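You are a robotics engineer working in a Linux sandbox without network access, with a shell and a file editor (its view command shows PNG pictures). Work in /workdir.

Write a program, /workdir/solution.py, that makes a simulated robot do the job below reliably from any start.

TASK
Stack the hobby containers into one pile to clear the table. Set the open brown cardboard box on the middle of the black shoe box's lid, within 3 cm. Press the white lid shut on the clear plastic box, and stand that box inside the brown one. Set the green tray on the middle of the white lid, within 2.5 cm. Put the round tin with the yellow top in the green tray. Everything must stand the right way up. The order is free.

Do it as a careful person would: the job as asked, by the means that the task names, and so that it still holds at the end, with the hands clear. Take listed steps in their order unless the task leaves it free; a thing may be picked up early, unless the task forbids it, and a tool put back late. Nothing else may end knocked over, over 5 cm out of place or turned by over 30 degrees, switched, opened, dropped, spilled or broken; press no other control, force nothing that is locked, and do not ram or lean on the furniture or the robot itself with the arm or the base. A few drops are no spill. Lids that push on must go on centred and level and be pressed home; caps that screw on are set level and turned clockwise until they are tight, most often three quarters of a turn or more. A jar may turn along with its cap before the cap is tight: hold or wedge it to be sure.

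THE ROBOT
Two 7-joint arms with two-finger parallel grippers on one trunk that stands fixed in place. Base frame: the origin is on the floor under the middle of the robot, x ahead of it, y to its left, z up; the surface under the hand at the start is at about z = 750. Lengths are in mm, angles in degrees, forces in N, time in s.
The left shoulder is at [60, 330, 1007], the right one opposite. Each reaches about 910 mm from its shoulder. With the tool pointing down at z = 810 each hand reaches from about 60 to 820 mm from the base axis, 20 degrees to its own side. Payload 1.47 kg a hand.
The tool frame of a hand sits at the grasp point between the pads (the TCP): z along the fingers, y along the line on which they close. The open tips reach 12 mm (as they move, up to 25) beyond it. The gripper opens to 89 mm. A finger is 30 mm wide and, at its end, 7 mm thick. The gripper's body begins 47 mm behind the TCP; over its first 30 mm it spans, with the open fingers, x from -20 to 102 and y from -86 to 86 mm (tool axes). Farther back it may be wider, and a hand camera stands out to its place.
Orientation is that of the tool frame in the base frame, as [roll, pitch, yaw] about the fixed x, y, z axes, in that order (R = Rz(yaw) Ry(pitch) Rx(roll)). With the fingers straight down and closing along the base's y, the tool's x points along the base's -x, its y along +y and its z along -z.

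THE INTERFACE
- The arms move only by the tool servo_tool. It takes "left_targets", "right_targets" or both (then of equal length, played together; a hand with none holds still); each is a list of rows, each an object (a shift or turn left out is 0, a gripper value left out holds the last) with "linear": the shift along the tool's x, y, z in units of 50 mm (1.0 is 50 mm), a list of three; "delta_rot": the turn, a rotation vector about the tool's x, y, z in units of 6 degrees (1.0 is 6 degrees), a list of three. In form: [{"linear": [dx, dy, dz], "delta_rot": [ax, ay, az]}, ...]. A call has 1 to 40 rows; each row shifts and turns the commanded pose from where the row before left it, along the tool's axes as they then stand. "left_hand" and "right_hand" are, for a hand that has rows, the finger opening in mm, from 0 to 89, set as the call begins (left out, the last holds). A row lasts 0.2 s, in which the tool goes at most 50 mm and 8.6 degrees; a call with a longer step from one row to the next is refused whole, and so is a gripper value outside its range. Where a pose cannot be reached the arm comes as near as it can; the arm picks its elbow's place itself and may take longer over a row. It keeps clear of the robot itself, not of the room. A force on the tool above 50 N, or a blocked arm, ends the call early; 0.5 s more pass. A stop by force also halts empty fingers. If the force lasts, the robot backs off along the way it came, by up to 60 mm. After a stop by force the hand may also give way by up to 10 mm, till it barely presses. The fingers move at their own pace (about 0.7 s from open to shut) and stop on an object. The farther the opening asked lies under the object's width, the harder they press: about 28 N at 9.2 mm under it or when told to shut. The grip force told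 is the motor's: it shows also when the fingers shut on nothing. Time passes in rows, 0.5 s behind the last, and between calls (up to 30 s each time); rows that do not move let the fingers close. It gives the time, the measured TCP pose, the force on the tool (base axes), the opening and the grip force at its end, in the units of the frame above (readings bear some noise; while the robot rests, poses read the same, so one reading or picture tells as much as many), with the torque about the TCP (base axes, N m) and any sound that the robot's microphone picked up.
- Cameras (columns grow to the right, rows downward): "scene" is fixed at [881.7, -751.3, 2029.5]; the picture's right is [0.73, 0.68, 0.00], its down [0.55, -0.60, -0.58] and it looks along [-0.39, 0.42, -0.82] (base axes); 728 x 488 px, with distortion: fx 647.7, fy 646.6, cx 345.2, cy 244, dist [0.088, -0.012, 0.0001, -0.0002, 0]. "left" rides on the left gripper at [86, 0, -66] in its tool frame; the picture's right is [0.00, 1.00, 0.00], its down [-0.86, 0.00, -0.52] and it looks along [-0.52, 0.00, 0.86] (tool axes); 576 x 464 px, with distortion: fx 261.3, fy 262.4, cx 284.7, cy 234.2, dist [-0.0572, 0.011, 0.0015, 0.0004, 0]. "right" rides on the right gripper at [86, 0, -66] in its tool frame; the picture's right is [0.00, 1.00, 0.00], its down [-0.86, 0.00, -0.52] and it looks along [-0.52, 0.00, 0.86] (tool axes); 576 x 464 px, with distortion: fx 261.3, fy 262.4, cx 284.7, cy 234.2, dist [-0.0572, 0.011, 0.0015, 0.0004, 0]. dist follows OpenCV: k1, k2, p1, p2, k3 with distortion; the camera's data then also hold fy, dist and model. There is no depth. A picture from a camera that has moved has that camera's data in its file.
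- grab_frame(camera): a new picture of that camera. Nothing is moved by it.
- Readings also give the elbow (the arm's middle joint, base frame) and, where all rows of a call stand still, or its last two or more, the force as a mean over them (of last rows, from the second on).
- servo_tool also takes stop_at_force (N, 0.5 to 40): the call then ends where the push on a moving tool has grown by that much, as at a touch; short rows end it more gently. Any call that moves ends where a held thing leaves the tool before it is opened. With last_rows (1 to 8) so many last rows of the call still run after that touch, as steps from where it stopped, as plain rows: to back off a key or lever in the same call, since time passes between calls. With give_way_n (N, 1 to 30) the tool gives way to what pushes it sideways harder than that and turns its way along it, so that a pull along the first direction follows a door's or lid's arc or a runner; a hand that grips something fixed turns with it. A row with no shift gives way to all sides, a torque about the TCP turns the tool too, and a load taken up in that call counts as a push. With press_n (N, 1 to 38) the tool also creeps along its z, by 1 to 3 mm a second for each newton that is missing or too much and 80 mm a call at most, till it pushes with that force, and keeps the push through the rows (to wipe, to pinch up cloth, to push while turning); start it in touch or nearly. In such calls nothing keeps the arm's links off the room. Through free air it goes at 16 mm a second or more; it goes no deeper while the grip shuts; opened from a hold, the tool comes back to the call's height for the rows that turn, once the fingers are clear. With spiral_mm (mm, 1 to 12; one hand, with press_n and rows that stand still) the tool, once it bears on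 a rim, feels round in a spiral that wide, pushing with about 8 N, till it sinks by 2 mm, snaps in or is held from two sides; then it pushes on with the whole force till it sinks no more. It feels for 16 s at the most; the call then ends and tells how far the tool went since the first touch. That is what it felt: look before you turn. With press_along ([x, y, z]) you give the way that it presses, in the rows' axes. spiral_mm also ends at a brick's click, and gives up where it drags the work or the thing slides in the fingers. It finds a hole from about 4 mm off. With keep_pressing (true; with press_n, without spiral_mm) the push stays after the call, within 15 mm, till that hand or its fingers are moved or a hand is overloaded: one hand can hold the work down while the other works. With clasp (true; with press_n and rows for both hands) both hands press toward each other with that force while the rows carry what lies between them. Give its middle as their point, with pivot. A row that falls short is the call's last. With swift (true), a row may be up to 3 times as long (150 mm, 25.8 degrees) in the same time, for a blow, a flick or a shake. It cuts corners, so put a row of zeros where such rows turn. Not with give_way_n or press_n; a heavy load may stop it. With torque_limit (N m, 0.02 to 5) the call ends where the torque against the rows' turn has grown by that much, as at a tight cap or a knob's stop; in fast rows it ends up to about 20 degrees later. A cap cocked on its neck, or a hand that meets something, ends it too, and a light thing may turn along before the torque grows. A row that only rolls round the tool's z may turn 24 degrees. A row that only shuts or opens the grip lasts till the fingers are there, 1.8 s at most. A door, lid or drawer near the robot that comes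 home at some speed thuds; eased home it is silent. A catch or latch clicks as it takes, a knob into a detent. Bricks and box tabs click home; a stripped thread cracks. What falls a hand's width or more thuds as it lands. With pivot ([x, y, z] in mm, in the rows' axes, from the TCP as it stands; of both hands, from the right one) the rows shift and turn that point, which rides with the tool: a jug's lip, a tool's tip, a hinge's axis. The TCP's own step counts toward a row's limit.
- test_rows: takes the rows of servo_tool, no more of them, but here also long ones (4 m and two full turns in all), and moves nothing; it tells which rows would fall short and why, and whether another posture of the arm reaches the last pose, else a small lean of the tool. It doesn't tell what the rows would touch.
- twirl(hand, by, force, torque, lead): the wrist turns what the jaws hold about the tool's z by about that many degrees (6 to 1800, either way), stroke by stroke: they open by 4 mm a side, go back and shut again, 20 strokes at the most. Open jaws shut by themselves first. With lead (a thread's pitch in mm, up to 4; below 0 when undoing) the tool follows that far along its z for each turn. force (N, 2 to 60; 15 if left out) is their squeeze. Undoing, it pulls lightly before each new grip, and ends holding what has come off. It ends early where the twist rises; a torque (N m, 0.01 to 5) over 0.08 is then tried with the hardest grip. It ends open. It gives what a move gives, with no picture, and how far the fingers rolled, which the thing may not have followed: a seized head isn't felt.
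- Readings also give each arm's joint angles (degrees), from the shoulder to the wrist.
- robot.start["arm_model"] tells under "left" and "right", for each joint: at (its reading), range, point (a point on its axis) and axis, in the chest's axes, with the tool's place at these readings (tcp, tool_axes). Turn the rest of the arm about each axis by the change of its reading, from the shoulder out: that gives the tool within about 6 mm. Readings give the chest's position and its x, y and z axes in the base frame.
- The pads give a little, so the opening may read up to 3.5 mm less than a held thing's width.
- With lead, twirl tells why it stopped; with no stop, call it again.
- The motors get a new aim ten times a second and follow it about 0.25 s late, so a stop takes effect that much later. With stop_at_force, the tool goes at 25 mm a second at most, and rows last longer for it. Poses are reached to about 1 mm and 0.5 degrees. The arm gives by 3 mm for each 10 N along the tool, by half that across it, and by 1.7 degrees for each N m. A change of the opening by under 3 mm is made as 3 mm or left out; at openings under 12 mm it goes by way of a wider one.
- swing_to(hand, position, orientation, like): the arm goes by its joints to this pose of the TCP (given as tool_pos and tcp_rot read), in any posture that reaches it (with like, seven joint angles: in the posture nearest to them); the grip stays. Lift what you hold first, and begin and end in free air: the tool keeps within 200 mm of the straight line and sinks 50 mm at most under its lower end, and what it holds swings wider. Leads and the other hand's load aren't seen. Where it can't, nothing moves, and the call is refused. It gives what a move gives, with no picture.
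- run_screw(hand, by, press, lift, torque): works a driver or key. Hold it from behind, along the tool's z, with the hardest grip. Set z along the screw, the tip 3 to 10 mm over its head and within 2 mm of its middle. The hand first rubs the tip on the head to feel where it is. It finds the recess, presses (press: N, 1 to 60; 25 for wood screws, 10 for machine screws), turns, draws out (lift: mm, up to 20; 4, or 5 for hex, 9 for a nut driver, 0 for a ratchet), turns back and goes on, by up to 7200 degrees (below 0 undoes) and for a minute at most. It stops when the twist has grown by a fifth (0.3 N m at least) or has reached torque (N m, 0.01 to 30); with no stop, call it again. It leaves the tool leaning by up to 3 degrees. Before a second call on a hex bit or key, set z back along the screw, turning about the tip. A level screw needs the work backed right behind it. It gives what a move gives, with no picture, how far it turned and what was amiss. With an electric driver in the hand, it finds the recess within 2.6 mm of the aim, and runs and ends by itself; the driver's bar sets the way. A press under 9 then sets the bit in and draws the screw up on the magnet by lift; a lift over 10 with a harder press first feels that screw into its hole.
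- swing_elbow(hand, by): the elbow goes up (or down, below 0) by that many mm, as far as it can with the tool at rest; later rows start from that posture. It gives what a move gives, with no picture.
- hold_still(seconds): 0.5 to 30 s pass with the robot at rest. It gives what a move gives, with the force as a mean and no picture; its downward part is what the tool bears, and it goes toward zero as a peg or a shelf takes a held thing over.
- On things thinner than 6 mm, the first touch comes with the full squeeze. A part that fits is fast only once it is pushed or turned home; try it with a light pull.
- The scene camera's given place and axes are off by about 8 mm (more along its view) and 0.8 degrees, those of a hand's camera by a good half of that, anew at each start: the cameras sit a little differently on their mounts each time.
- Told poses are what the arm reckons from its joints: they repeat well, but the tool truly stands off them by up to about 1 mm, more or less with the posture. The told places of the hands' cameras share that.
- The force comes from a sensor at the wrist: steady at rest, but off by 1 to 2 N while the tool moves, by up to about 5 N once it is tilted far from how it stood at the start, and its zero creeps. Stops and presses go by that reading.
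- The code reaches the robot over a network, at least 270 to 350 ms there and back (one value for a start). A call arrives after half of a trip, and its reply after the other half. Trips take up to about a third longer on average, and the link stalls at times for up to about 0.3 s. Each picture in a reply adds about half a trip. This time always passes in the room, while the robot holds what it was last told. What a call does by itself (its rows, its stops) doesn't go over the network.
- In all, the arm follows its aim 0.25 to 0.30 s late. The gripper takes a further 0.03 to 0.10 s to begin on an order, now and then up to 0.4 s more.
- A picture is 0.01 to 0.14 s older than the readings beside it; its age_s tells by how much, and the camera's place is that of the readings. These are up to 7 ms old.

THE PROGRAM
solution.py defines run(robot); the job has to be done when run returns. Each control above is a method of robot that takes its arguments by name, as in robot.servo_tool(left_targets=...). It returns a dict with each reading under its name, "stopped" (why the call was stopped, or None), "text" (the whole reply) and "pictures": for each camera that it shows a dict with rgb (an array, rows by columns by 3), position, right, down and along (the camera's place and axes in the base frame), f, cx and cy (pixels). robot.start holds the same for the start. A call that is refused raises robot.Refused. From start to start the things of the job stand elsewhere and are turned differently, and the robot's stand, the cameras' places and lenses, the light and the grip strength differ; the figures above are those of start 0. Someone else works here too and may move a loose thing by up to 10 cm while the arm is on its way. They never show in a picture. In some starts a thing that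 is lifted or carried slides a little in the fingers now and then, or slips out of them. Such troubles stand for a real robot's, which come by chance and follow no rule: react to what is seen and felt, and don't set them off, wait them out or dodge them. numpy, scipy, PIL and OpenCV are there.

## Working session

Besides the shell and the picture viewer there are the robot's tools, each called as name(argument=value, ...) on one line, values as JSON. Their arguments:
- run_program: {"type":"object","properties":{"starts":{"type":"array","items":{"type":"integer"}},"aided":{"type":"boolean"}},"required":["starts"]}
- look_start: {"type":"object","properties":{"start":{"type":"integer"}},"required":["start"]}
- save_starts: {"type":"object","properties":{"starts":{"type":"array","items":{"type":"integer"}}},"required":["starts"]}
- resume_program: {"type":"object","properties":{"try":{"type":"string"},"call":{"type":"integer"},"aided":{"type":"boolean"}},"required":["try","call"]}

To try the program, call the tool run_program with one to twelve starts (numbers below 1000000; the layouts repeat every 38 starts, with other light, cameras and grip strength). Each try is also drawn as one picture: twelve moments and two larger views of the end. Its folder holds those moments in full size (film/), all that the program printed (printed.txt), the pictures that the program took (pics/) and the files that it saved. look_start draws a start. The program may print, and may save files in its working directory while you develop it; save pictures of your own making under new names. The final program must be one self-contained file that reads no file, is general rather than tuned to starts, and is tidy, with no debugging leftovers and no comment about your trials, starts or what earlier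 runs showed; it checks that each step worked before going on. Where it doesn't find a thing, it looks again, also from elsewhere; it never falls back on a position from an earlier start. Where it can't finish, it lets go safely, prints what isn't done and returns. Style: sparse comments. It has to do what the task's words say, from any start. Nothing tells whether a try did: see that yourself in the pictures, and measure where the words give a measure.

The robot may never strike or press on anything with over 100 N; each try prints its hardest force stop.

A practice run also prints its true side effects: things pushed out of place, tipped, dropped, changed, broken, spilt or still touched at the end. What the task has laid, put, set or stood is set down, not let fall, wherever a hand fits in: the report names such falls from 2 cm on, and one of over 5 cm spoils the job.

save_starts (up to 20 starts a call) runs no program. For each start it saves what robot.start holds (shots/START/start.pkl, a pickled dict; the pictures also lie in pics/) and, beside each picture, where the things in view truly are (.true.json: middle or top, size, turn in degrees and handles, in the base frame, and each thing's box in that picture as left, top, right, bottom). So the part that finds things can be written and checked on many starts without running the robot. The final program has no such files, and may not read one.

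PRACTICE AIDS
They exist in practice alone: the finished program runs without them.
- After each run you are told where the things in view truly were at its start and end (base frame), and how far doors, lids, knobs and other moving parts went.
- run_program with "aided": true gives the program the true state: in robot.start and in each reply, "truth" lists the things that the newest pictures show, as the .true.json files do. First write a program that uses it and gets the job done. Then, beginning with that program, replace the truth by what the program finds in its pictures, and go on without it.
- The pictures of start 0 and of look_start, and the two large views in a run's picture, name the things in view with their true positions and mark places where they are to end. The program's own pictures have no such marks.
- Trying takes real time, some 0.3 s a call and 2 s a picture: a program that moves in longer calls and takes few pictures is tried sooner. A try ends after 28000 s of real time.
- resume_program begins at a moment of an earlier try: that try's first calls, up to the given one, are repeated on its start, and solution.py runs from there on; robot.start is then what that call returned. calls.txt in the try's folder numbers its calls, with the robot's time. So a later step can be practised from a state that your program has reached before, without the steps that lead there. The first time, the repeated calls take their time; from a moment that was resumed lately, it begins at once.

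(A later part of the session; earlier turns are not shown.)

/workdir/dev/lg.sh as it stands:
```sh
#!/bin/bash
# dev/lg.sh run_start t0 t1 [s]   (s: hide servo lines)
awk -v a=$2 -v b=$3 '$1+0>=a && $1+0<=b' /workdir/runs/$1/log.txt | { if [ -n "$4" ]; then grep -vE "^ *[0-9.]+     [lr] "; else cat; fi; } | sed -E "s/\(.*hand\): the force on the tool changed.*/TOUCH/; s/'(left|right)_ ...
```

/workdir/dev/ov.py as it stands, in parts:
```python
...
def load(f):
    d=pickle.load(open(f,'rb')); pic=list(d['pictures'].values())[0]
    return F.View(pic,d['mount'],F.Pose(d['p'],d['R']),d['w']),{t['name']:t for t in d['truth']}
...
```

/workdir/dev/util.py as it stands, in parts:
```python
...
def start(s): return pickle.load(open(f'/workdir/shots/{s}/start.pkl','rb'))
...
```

run_program(starts=[0,2,3,10,11,17,22], aided=true)

```text
start 0: the program ran to its end; ended at 642 s after 348 calls; force stops 0; side effects: none; picture: runs/024_start0/film.png
truly, at the start (base frame, mm): kit box middle [369.0, 424.0, 768.0], turned 103.0 degrees; box lid middle [390.0, 50.0, 852.0], turned 0.0 degrees; lidded parts box middle [393.0, -473.0, 780.0], turned -141.0 degrees; kit box top [369.0, 424.0, 751.0], turned 103.0 degrees; parts tray middle [649.0, -155.0, 758.0], turned 0.0 degrees; lid middle [460.0, -180.0, 763.0], turned -90.0 degrees; tin of beeswax middle [478.0, 223.0, 762.0], turned -74.0 degrees; parts tray top [649.0, -155.0, 751.0], turned 0.0 degrees; shoe box middle [390.0, 50.0, 808.0], turned 0.0 degrees; plywood sheet middle [675.0, -335.0, 751.0], turned -8.0 degrees; hub disc middle [716.0, -305.0, 751.0], turned -8.0 degrees; front bumper middle [593.0, 27.0, 751.0], turned -12.0 degrees; spoked wheel middle [654.0, -82.0, 751.0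], turned 6.0 degrees; side panel middle [685.0, 140.0, 807.0], turned 18.0 degrees; rear bumper middle [617.0, 60.0, 751.0], turned -49.0 degrees; hub disc middle [636.0, 83.0, 751.0], turned -25.0 degrees
truly, at the end (base frame, mm): kit box middle [369.0, 424.0, 768.0], turned 103.0 degrees; box lid middle [392.0, 50.0, 852.0], turned 0.0 degrees; lidded parts box middle [389.0, -463.0, 780.0], turned -138.0 degrees; kit box top [369.0, 424.0, 751.0], turned 103.0 degrees; parts tray middle [718.0, -204.0, 758.0], turned -4.0 degrees; lid middle [551.0, -264.0, 760.0], turned -102.0 degrees; tin of beeswax middle [475.0, 201.0, 762.0], turned -85.0 degrees; parts tray top [718.0, -204.0, 751.0], turned -4.0 degrees; display base middle [605.0, -555.0, 756.0], turned -90.0 degrees

start 2: the program ran to its end; ended at 800 s after 428 calls; force stops 0; side effects: wax tin tipped; picture: runs/024_start2/film.png
truly, at the start (base frame, mm): kit box middle [410.0, 462.0, 768.0], turned -9.0 degrees; box lid middle [440.0, 100.0, 852.0], turned 0.0 degrees; lidded parts box middle [475.0, -411.0, 780.0], turned 120.0 degrees; kit box top [410.0, 462.0, 751.0], turned -9.0 degrees; parts tray middle [744.0, -150.0, 758.0], turned 0.0 degrees; lid middle [510.0, -130.0, 763.0], turned -90.0 degrees; tin of beeswax middle [588.0, 288.0, 762.0], turned -167.0 degrees; parts tray top [744.0, -150.0, 751.0], turned 0.0 degrees; shoe box middle [440.0, 100.0, 808.0], turned 0.0 degrees; front bumper middle [643.0, 77.0, 751.0], turned -12.0 degrees; rear bumper middle [667.0, 110.0, 751.0], turned -49.0 degrees; side panel middle [735.0, 190.0, 807.0], turned 18.0 degrees; hub disc middle [686.0, 133.0, 751.0], turned -25.0 degrees; axle bar middle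 [683.0, 30.0, 751.0], turned -80.0 degrees; hub disc middle [694.0, 72.0, 751.0], turned -132.0 degrees; dashboard middle [716.0, 141.0, 751.0], turned -109.0 degrees
truly, at the end (base frame, mm): kit box middle [410.0, 462.0, 768.0], turned -9.0 degrees; box lid middle [440.0, 100.0, 852.0], turned 0.0 degrees; lidded parts box middle [500.0, -471.0, 780.0], turned 65.0 degrees; kit box top [410.0, 462.0, 751.0], turned -9.0 degrees; parts tray middle [699.0, -145.0, 758.0], turned 3.0 degrees; lid middle [605.0, -101.0, 768.0], turned -94.0 degrees; tin of beeswax middle [625.0, 245.0, 762.0], turned -119.0 degrees; parts tray top [699.0, -145.0, 751.0], turned 3.0 degrees

start 3: the program ran to its end; ended at 665 s after 353 calls; force stops 0; side effects: food box tipped; picture: runs/024_start3/film.png
truly, at the start (base frame, mm): kit box middle [332.0, 478.0, 768.0], turned 73.0 degrees; box lid middle [390.0, 50.0, 852.0], turned 0.0 degrees; lidded parts box middle [424.0, -516.0, 780.0], turned -44.0 degrees; kit box top [332.0, 478.0, 751.0], turned 73.0 degrees; parts tray middle [654.0, -208.0, 758.0], turned 0.0 degrees; lid middle [460.0, -180.0, 763.0], turned -90.0 degrees; tin of beeswax middle [499.0, 236.0, 762.0], turned 71.0 degrees; parts tray top [654.0, -208.0, 751.0], turned 0.0 degrees; shoe box middle [390.0, 50.0, 808.0], turned 0.0 degrees; front bumper middle [593.0, 27.0, 751.0], turned -12.0 degrees; rear bumper middle [617.0, 60.0, 751.0], turned -49.0 degrees; side panel middle [685.0, 140.0, 807.0], turned 18.0 degrees; hub disc middle [636.0, 83.0, 751.0], turned -25.0 degrees; plywood sheet middle [675.0, -335.0, 751.0], turned -8.0 degrees; hub disc middle [644.0, 22.0, 751.0], turned -132.0 degrees; windscreen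 frame middle [685.0, 168.0, 789.0], turned 108.0 degrees
truly, at the end (base frame, mm): kit box middle [332.0, 478.0, 768.0], turned 73.0 degrees; box lid middle [390.0, 50.0, 852.0], turned 0.0 degrees; lidded parts box middle [377.0, -563.0, 791.0], turned -56.0 degrees; kit box top [332.0, 478.0, 751.0], turned 73.0 degrees; parts tray middle [653.0, -207.0, 758.0], turned -1.0 degrees; lid middle [344.0, -198.0, 758.0], turned -81.0 degrees; tin of beeswax middle [504.0, 233.0, 762.0], turned 66.0 degrees; parts tray top [653.0, -207.0, 751.0], turned -1.0 degrees; display base middle [605.0, -555.0, 756.0], turned -90.0 degrees

start 10: the program ran to its end; ended at 916 s after 492 calls; force stops 0; side effects: none; picture: runs/024_start10/film.png
truly, at the start (base frame, mm): kit box middle [419.0, 485.0, 768.0], turned -150.0 degrees; box lid middle [490.0, 50.0, 852.0], turned 0.0 degrees; lidded parts box middle [387.0, -351.0, 780.0], turned 112.0 degrees; kit box top [419.0, 485.0, 751.0], turned -150.0 degrees; parts tray middle [712.0, -219.0, 758.0], turned 0.0 degrees; lid middle [560.0, -180.0, 763.0], turned -90.0 degrees; tin of beeswax middle [607.0, 227.0, 762.0], turned -149.0 degrees; parts tray top [712.0, -219.0, 751.0], turned 0.0 degrees; shoe box middle [490.0, 50.0, 808.0], turned 0.0 degrees
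truly, at the end (base frame, mm): kit box middle [419.0, 485.0, 768.0], turned -150.0 degrees; box lid middle [490.0, 50.0, 852.0], turned 0.0 degrees; lidded parts box middle [387.0, -349.0, 780.0], turned 113.0 degrees; kit box top [419.0, 485.0, 751.0], turned -150.0 degrees; parts tray middle [712.0, -166.0, 758.0], turned 17.0 degrees; lid middle [570.0, -175.0, 763.0], turned -88.0 degrees; tin of beeswax middle [644.0, 220.0, 762.0], turned -147.0 degrees; parts tray top [712.0, -166.0, 751.0], turned 17.0 degrees

start 11: the program ran to its end; ended at 955 s after 506 calls; force stops 1, the hardest at 50 N; side effects: none; picture: runs/024_start11/film.png
truly, at the start (base frame, mm): kit box middle [425.0, 290.0, 768.0], turned 80.0 degrees; box lid middle [440.0, 0.0, 852.0], turned 0.0 degrees; lidded parts box middle [477.0, -531.0, 780.0], turned 144.0 degrees; kit box top [425.0, 290.0, 751.0], turned 80.0 degrees; parts tray middle [782.0, -244.0, 758.0], turned 0.0 degrees; lid middle [510.0, -230.0, 763.0], turned -90.0 degrees; tin of beeswax middle [610.0, 200.0, 762.0], turned -90.0 degrees; parts tray top [782.0, -244.0, 751.0], turned 0.0 degrees; shoe box middle [440.0, 0.0, 808.0], turned 0.0 degrees; front bumper middle [643.0, -23.0, 751.0], turned -12.0 degrees; rear bumper middle [667.0, 10.0, 751.0], turned -49.0 degrees; hub disc middle [686.0, 33.0, 751.0], turned -25.0 degrees; side panel middle [735.0, 90.0, 807.0], turned 18.0 degrees; hub disc middle [694.0, -28.0, 751.0], turned -132.0 degrees; axle bar middle [683.0, -70.0, 751.0], turned -80.0 degrees; dashboard middle [716.0, 41.0, 751.0], turned -109.0 degrees
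truly, at the end (base frame, mm):

start 17: the program ran to its end; ended at 979 s after 515 calls; force stops 0; side effects: none; picture: runs/024_start17/film.png
truly, at the start (base frame, mm): kit box middle [339.0, 561.0, 768.0], turned 40.0 degrees; box lid middle [390.0, 100.0, 852.0], turned 0.0 degrees; lidded parts box middle [445.0, -531.0, 780.0], turned 78.0 degrees; kit box top [339.0, 561.0, 751.0], turned 40.0 degrees; parts tray middle [514.0, -347.0, 758.0], turned 0.0 degrees; lid middle [460.0, -130.0, 763.0], turned -90.0 degrees; tin of beeswax middle [565.0, 313.0, 762.0], turned 6.0 degrees; parts tray top [514.0, -347.0, 751.0], turned 0.0 degrees; shoe box middle [390.0, 100.0, 808.0], turned 0.0 degrees; plywood sheet middle [675.0, -285.0, 751.0], turned -8.0 degrees; front bumper middle [593.0, 77.0, 751.0], turned -12.0 degrees; rear bumper middle [617.0, 110.0, 751.0], turned -49.0 degrees; hub disc middle [716.0, -255.0, 751.0], turned -8.0 degrees; spoked wheel middle [654.0, -32.0, 751.0], turned 6.0 degrees; axle bar middle [633.0, 30.0, 751.0], turned -80.0 degrees; side panel middle [685.0, 190.0, 807.0], turned 18.0 degrees
truly, at the end (base frame, mm): kit box middle [339.0, 561.0, 768.0], turned 40.0 degrees; box lid middle [390.0, 100.0, 852.0], turned 0.0 degrees; lidded parts box middle [453.0, -532.0, 780.0], turned 79.0 degrees; kit box top [339.0, 561.0, 751.0], turned 40.0 degrees; parts tray middle [517.0, -347.0, 758.0], turned 2.0 degrees; lid middle [481.0, -116.0, 763.0], turned -95.0 degrees; tin of beeswax middle [569.0, 312.0, 762.0], turned 4.0 degrees; parts tray top [517.0, -347.0, 751.0], turned 2.0 degrees; display base middle [605.0, -505.0, 756.0], turned -90.0 degrees

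start 22: the program ran to its end; ended at 756 s after 397 calls; force stops 0; side effects: wax tin tipped; wax tin was dropped, not set down; picture: runs/024_start22/film.png
truly, at the start (base frame, mm): kit box middle [417.0, 432.0, 768.0], turned -73.0 degrees; box lid middle [440.0, 0.0, 852.0], turned 0.0 degrees; lidded parts box middle [428.0, -557.0, 780.0], turned 111.0 degrees; kit box top [417.0, 432.0, 751.0], turned -73.0 degrees; parts tray middle [738.0, -208.0, 758.0], turned 0.0 degrees; lid middle [510.0, -230.0, 763.0], turned -90.0 degrees; tin of beeswax middle [610.0, 200.0, 762.0], turned -90.0 degrees; parts tray top [738.0, -208.0, 751.0], turned 0.0 degrees; shoe box middle [440.0, 0.0, 808.0], turned 0.0 degrees; side panel middle [735.0, 90.0, 807.0], turned 18.0 degrees; front bumper middle [643.0, -23.0, 751.0], turned -12.0 degrees; rear bumper middle [667.0, 10.0, 751.0], turned -49.0 degrees; hub disc middle [686.0, 33.0, 751.0], turned -25.0 degrees; windscreen frame middle [735.0, 118.0, 789.0], turned 108.0 degrees; steering wheel middle [738.0, 104.0, 771.0], turned 108.0 degrees; side panel middle [730.0, 106.0, 757.0], turned 18.0 degrees
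truly, at the end (base frame, mm): kit box middle [416.0, 432.0, 768.0], turned -73.0 degrees; box lid middle [440.0, 0.0, 852.0], turned 0.0 degrees; lidded parts box middle [417.0, -560.0, 780.0], turned 106.0 degrees; kit box top [416.0, 432.0, 751.0], turned -73.0 degrees; parts tray middle [720.0, -230.0, 758.0], turned -6.0 degrees; lid middle [512.0, -228.0, 763.0], turned -90.0 degrees; tin of beeswax middle [577.0, 342.0, 787.0], turned 148.0 degrees; parts tray top [720.0, -230.0, 751.0], turned -6.0 degrees
```

```bash
cd /workdir && for d in runs/024_*; do echo $d; grep -E "EXP|CRASH|Error" $d/log.txt | tr -s ' ' | awk '/carried/{ match($0,/\[.*\]/); s=substr($0,RSTART+1,RLENGTH-2); split(s,a,", "); if (a[3]>-3.5 && $NF<7) {n++; next} } {print} END{print n" plain"}' | cut -c1-130; done
```

```text
runs/024_start0
 74.5 EXP skip green tray the green tray has been moved
 110.1 EXP the white lid slipped out at [0.3, -90.3, 223.5] moved [92.0, -84.0, -4.0] tilt 178
 254.3 EXP the round tin slipped out at [-1.1, 0.0, 126.4] moved [-1.0, -21.0, 0.0] tilt 0
 319.2 EXP the green tray slipped out at [-10.3, -1.5, 149.4] moved [-7.0, 1.0, 0.0] tilt 0
 335.2 EXP skip round tin a finger met something beside the round tin
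 408.7 EXP the green tray slipped out at [-7.5, -0.9, 144.5] moved [-3.0, -3.0, 0.0] tilt 0
 423.0 EXP skip round tin a finger met something beside the round tin
 520.2 EXP skip round tin a finger met something beside the round tin
 591.4 EXP the green tray slipped out at [-3.9, -0.6, 114.0] moved [-1.0, -19.0, 0.0] tilt 0
 605.5 EXP skip round tin a finger met something beside the round tin
 641.3 EXP the clear box slipped out at [0.1, 0.2, 195.6] moved [-5.0, 4.0, 0.0] tilt 0
8 plain
runs/024_start10
 238.9 EXP carried green tray slide [-0.6, 0.3, -6.5] 1
 312.1 EXP carried round tin slide [0.4, -0.5, -12.8] 0
 463.2 EXP the round tin slipped out at [0.1, -0.3, 215.3] moved [37.0, -4.0, 0.0] tilt 0
 526.5 EXP the green tray slipped out at [0.1, 0.1, 12.1] moved [0.0, 1.0, 0.0] tilt 0
 672.0 EXP the green tray slipped out at [-8.0, -1.0, 141.9] moved [0.0, 52.0, 0.0] tilt 0
 700.7 EXP the white lid slipped out at [-0.8, -0.1, 11.7] moved [-3.0, 0.0, -1.0] tilt 3
 803.3 EXP the green tray slipped out at [-0.2, -0.1, 12.1] moved [0.0, -1.0, 0.0] tilt 0
 873.1 EXP the round tin slipped out at [-0.1, 0.1, 132.4] moved [3.0, -2.0, 0.0] tilt 0
16 plain
runs/024_start11
 163.6 EXP carried round tin slide [-0.6, -0.1, -4.7] 0
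 205.0 EXP the clear box slipped out at [0.2, 0.0, 194.9] moved [-4.0, 12.0, 0.0] tilt 0
 371.2 EXP the right arm did not get through at [0.8, 1.2, 49.6] moved [2.0, -4.0, -1.0] tilt 0
 595.3 EXP the white lid slipped out at [-0.4, 0.3, 9.8] moved [1.0, 0.0, -1.0] tilt 3
 741.1 EXP the white lid slipped out at [0.5, -0.2, 168.0] moved [-1.0, -89.0, 226.0] tilt 4
 764.4 EXP carried round tin slide [0.4, -89.9, -225.1] 0
 803.3 EXP carried clear box slide [0.5, 90.2, -195.4] 0
 838.8 EXP carried green tray slide [-0.4, 89.8, -224.5] 0
 867.7 EXP skip white lid the lid was not felt under the finger
 897.5 EXP carried round tin slide [0.1, -90.6, -225.1] 0
 936.2 EXP carried clear box slide [0.2, 90.6, -194.7] 0
16 plain
runs/024_start17
 98.1 EXP carried green tray slide [-0.1, 1.5, -5.9] 1
 152.0 EXP the white lid slipped out at [0.1, -0.8, 19.6] moved [19.0, 5.0, -1.0] tilt 3
 179.1 EXP carried round tin slide [0.9, -1.2, -6.3] 0
 257.2 EXP the green tray slipped out at [0.6, -0.3, 89.9] moved [0.0, 4.0, 0.0] tilt 0
 446.6 EXP the white lid slipped out at [-0.4, 1.3, 99.9] moved [-17.0, 14.0, -1.0] tilt 3
 620.8 EXP carried round tin slide [-0.2, -0.4, -4.2] 0
19 plain
runs/024_start2
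 208.9 EXP the round tin slipped out at [0.9, -0.8, 25.6] moved [0.0, 0.0, 0.0] tilt 0
 275.4 EXP the green tray slipped out at [-38.6, -7.1, 218.9] moved [-32.0, -8.0, 0.0] tilt 0
 310.7 EXP the white lid slipped out at [-14.1, 13.8, 135.1] moved [-28.0, 12.0, -1.0] tilt 3
 417.2 EXP the green tray slipped out at [-12.4, -4.1, 102.3] moved [-3.0, 11.0, 0.0] tilt 0
 488.0 EXP the round tin slipped out at [-0.3, 0.1, 223.9] moved [38.0, -44.0, 0.0] tilt 180
 556.7 EXP the green tray slipped out at [-9.0, -1.3, 225.7] moved [-8.0, 2.0, 0.0] tilt 0
 591.2 EXP the white lid slipped out at [-1.4, 1.6, 105.0] moved [19.0, 13.0, -1.0] tilt 3
 620.0 EXP the clear box slipped out at [-0.5, -0.3, 133.1] moved [5.0, -7.0, 0.0] tilt 0
 649.7 EXP the green tray slipped out at [-0.1, 0.2, 12.1] moved [0.0, -1.0, 0.0] tilt 0
 687.0 EXP the white lid slipped out at [-3.8, 2.6, 135.6] moved [108.0, 7.0, 4.0] tilt 170
 724.5 EXP the clear box slipped out at [0.0, 0.3, 55.1] moved [12.0, -54.0, -1.0] tilt 0
 746.0 EXP skip green tray the green tray has been moved
10 plain
runs/024_start22
 173.3 EXP the round tin slipped out at [0.2, 90.3, 225.7] moved [-33.0, 142.0, 25.0] tilt 90
 240.2 EXP the green tray slipped out at [-23.8, -3.0, 225.8] moved [-22.0, -2.0, 0.0] tilt 0
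 275.9 EXP the white lid slipped out at [0.6, -0.3, 148.6] moved [1.0, 1.0, -1.0] tilt 3
 421.3 EXP the clear box slipped out at [0.0, 0.4, 138.3] moved [-9.0, -2.0, -1.0] tilt 0
 528.5 EXP the clear box slipped out at [-0.4, 0.9, 104.2] moved [-5.0, -1.0, -1.0] tilt 0
 557.2 EXP the green tray slipped out at [-2.2, -0.8, 131.2] moved [0.0, -22.0, 0.0] tilt 0
14 plain
runs/024_start3
 174.9 EXP carried round tin slide [-0.1, -0.9, -12.2] 0
 215.7 EXP the clear box slipped out at [0.0, -0.2, 144.1] moved [-47.0, -47.0, 10.0] tilt 81
 286.8 EXP the white lid slipped out at [0.0, 1.6, 25.0] moved [-6.0, 1.0, -1.0] tilt 3
 392.1 EXP the white lid slipped out at [0.2, 0.1, 224.9] moved [-112.0, -18.0, -6.0] tilt 180
 646.3 EXP carried round tin slide [1.0, -0.7, -4.4] 0
12 plain
```

```bash
cd /workdir && dev/lg.sh 024_start11 362 372 | cut -c1-170; dev/lg.sh 024_start11 730 742 | cut -c1-170; dev/lg.sh 024_start0 325 336|cut -c1-140; for a in "2 500" "22 180" "3 222" ; do set -- $a; grep -E "SEE|EXP" runs/024_start$1/log.txt | awk -v t=$2 '$1>t' | head -0; done; python - <<'E'
import glob,pickle,numpy as np,cv2
ims=[]
for st,name,lo in ((2,'tin of beeswax',170),(22,'tin of beeswax',80),(3,'lidded parts box',70),(3,'lid',170)):
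    best=None
    for f in sorted(glob.glob(f'runs/024_start{st}/s*.pkl')):
        d=pickle.load(open(f,'rb')); t={x['name']:x for x in d['truth']}.get(name)
        if not t or t['tilt']<lo: continue
        p=list(d['pictures'].values())[0]; v=np.array(t['centre'])-p['position']; z=v@p['along']
        u,w=v@p['right']/z,v@p['down']/z
        if z>0 and abs(u)<0.8 and -0.7<w<0.25 and (best is None or z<best[0]): best=(z,f,p['rgb'])
    print(best and best[:2])
    if best: ims.append(best[2][...,::-1])
while len(ims)<4: ims.append(ims[0]*0)
cv2.imwrite('dev/m.png',np.vstack([np.hstack(ims[:2]),np.hstack(ims[2:])]))
E
```

```text
 362.0 r 3 {h: 30.0} [504.4, -499.8, 778.2] [173.8, 0.3, -57.6] F [-0.06, 0.05, 0.44] w 30.4 
 364.3 r 7 [511.8, -495.7, 859.0] [173.8, 0.3, -57.6] F [0.0, 0.1, 0.1] w 30.4 
 364.3 LETGO
 365.8 r 3 {h: 30.4} [511.7, -495.7, 858.7] [173.8, 0.3, -57.6] F [-0.1, -0.06, 0.18] w 30.4 
 367.9 r 6 [518.1, -492.4, 928.7] [173.8, 0.3, -57.6] F [0.0, 0.1, 0.3] w 30.4 
 371.2 r 12 [339.6, -449.5, 1099.4] [180.0, -0.1, -0.3] F [-0.3, 0.3, 0.2] w 30.4 
 371.2 EXP the right arm did not get through at [0.8, 1.2, 49.6] moved [2.0, -4.0, -1.0] tilt 0
 731.0 r 4 [566.5, -321.1, 1017.5] [-179.6, -2.8, 91.2] F [-0.2, 0.1, -0.3] w 12.0 
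 731.0 EXP carried white lid slide [-0.5, 0.4, 1.4] 4
 733.8 r 13 [567.5, -231.9, 960.9] [-179.6, -2.8, 91.2] F [0.1, 0.3, -0.1] w 0.0 row 7 (right hand): the held thing left the tool; the commanded ['heard: thud']
 735.5 r 3 {h: 20.0} [567.5, -231.9, 960.8] [-179.6, -2.8, 91.2] F [-0.07, 0.07, 0.06] w 20.0 
 737.6 r 6 [567.8, -234.7, 1031.5] [-179.6, -2.9, 91.2] F [-0.1, -0.2, 0.0] w 20.0 
 741.1 r 13 [339.8, -450.1, 1099.8] [-180.0, 0.1, 0.0] F [-0.1, -0.1, -0.1] w 20.0 
 741.1 EXP the white lid slipped out at [0.5, -0.2, 168.0] moved [-1.0, -89.0, 226.0] tilt 4
 328.8 l 14 {h: 89.0} [476.6, 202.2, 931.7] [179.6, 0.1, 89.7] F [-0.3, 0.5, 0.1] w 88.8 
 328.8 SEE 51 confirm round tin 1.00 [474.7, 202.7, 750.0] y1.0 t0.0 ERR [-1.7, -0.1, 0.0] 0.0 (true t0)
 331.4 l 6 [474.2, 203.1, 801.6] [180.0, 0.0, 89.6] F [-0.3, 0.5, 0.3] w 88.8 
 331.4 SEE 52 confirm round tin 0.97 [474.0, 202.6, 750.0] y2.4 t0.0 ERR [-1.7, -0.8, -0.0] 0.0 (true t0)
 333.3 l 2 [474.3, 201.4, 801.9] [180.0, 0.0, 89.5] F [-0.3, 0.6, 0.1] w 88.8 
 335.2 l 8 {'saf': 3} [473.9, 202.8, 788.3] [179.9, 0.1, 89.6] F [-0.5, 0.7, 0.6] w 88.8 row 5 TOUCH
 335.2 EXP skip round tin a finger met something beside the round tin
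None
None
(np.float64(420.16131), 'runs/024_start3/s056_inspect.pkl')
None
```

View /workdir/dev/m.png

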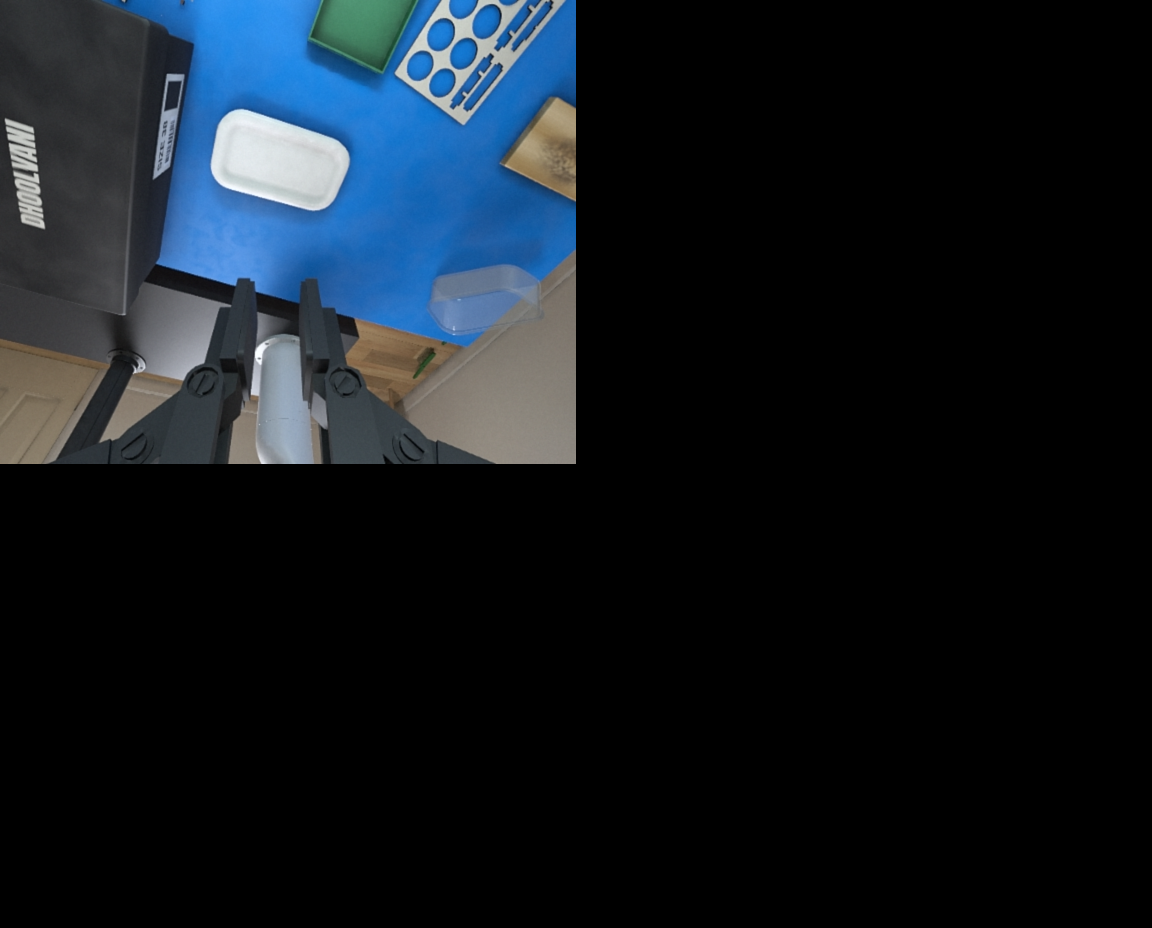

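```bash
cd /workdir && dev/lg.sh 024_start11 345 361 | cut -c1-170; head -3 runs/024_start2/calls.txt; cat > dev/call.sh <<'E'
#!/bin/bash
# first call at or after time t
grep -E "[0-9]" /workdir/runs/$1/calls.txt | awk -v t=$2 '{ for(i=1;i<=NF;i++) if ($i ~ /^[0-9]+\.[0-9]+$/) { if ($i+0>=t) {print; exit}; break } }'
E
chmod +x dev/call.sh; dev/call.sh 024_start2 487; dev/call.sh 024_start22 173; dev/call.sh 024_start3 215;  dev/call.sh 024_start3 392; python - <<'E'
import pickle
s=pickle.load(open('/workdir/shots/0/start.pkl','rb'))
print({k:v for k,v in s['arm_model']['left'].items() if k in('range','at')})
E
ls runs/024_start11/film
```

```text
 345.9 r 5 [503.8, -591.7, 977.9] [174.3, 0.4, -57.9] F [-0.3, 0.0, -0.5] w 3.2 
 345.9 EXP carried clear box slide [0.2, 0.0, -0.4] 0
 349.5 r 12 [504.8, -499.5, 833.1] [173.7, 0.8, -58.1] F [0.0, -0.1, 0.3] w 8.0 row 12 (right hand): the force on the tool passed its limit at 5 
 351.2 r 4 [505.3, -499.7, 846.0] [173.7, 0.8, -58.1] F [-0.2, 0.2, 0.1] w 8.4 
 352.7 r 3 [504.9, -499.5, 888.2] [173.7, 0.7, -58.1] F [0.1, -0.1, 0.1] w 8.4 
 354.0 r 2 [503.9, -501.0, 887.9] [173.7, 0.8, -58.1] F [0.1, -0.1, 0.1] w 8.4 
 355.9 r 5 [504.3, -500.5, 808.3] [174.3, 0.5, -58.1] F [0.0, 0.2, 0.0] w 8.4 
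 360.3 r 18 {'saf': 2} [504.4, -499.8, 778.2] [173.8, 0.3, -57.6] F [-0.1, -0.1, 0.9] w 8.4 row 18 TOUCH
1 3.4 s swing_to
2 7.1 s swing_to
3 10.4 s servo_tool
258 488.0 s servo_tool
86 173.3 s servo_tool
113 215.7 s servo_tool
210 392.1 s servo_tool
{'at': [35.97, -12.59, 1.55, 105.18, 0.3, 87.41, -142.56], 'range': [[-175.0, 175.0], [-116.0, 118.0], [-175.0, 175.0], [-3.0, 181.0], [-175.0, 175.0], [-95.0, 178.0], [-175.0, 175.0]]}
00_0s.png
01_62s.png
02_111s.png
03_168s.png
04_238s.png
05_339s.png
06_502s.png
07_574s.png
08_651s.png
09_725s.png
10_832s.png
11_955s.png
```

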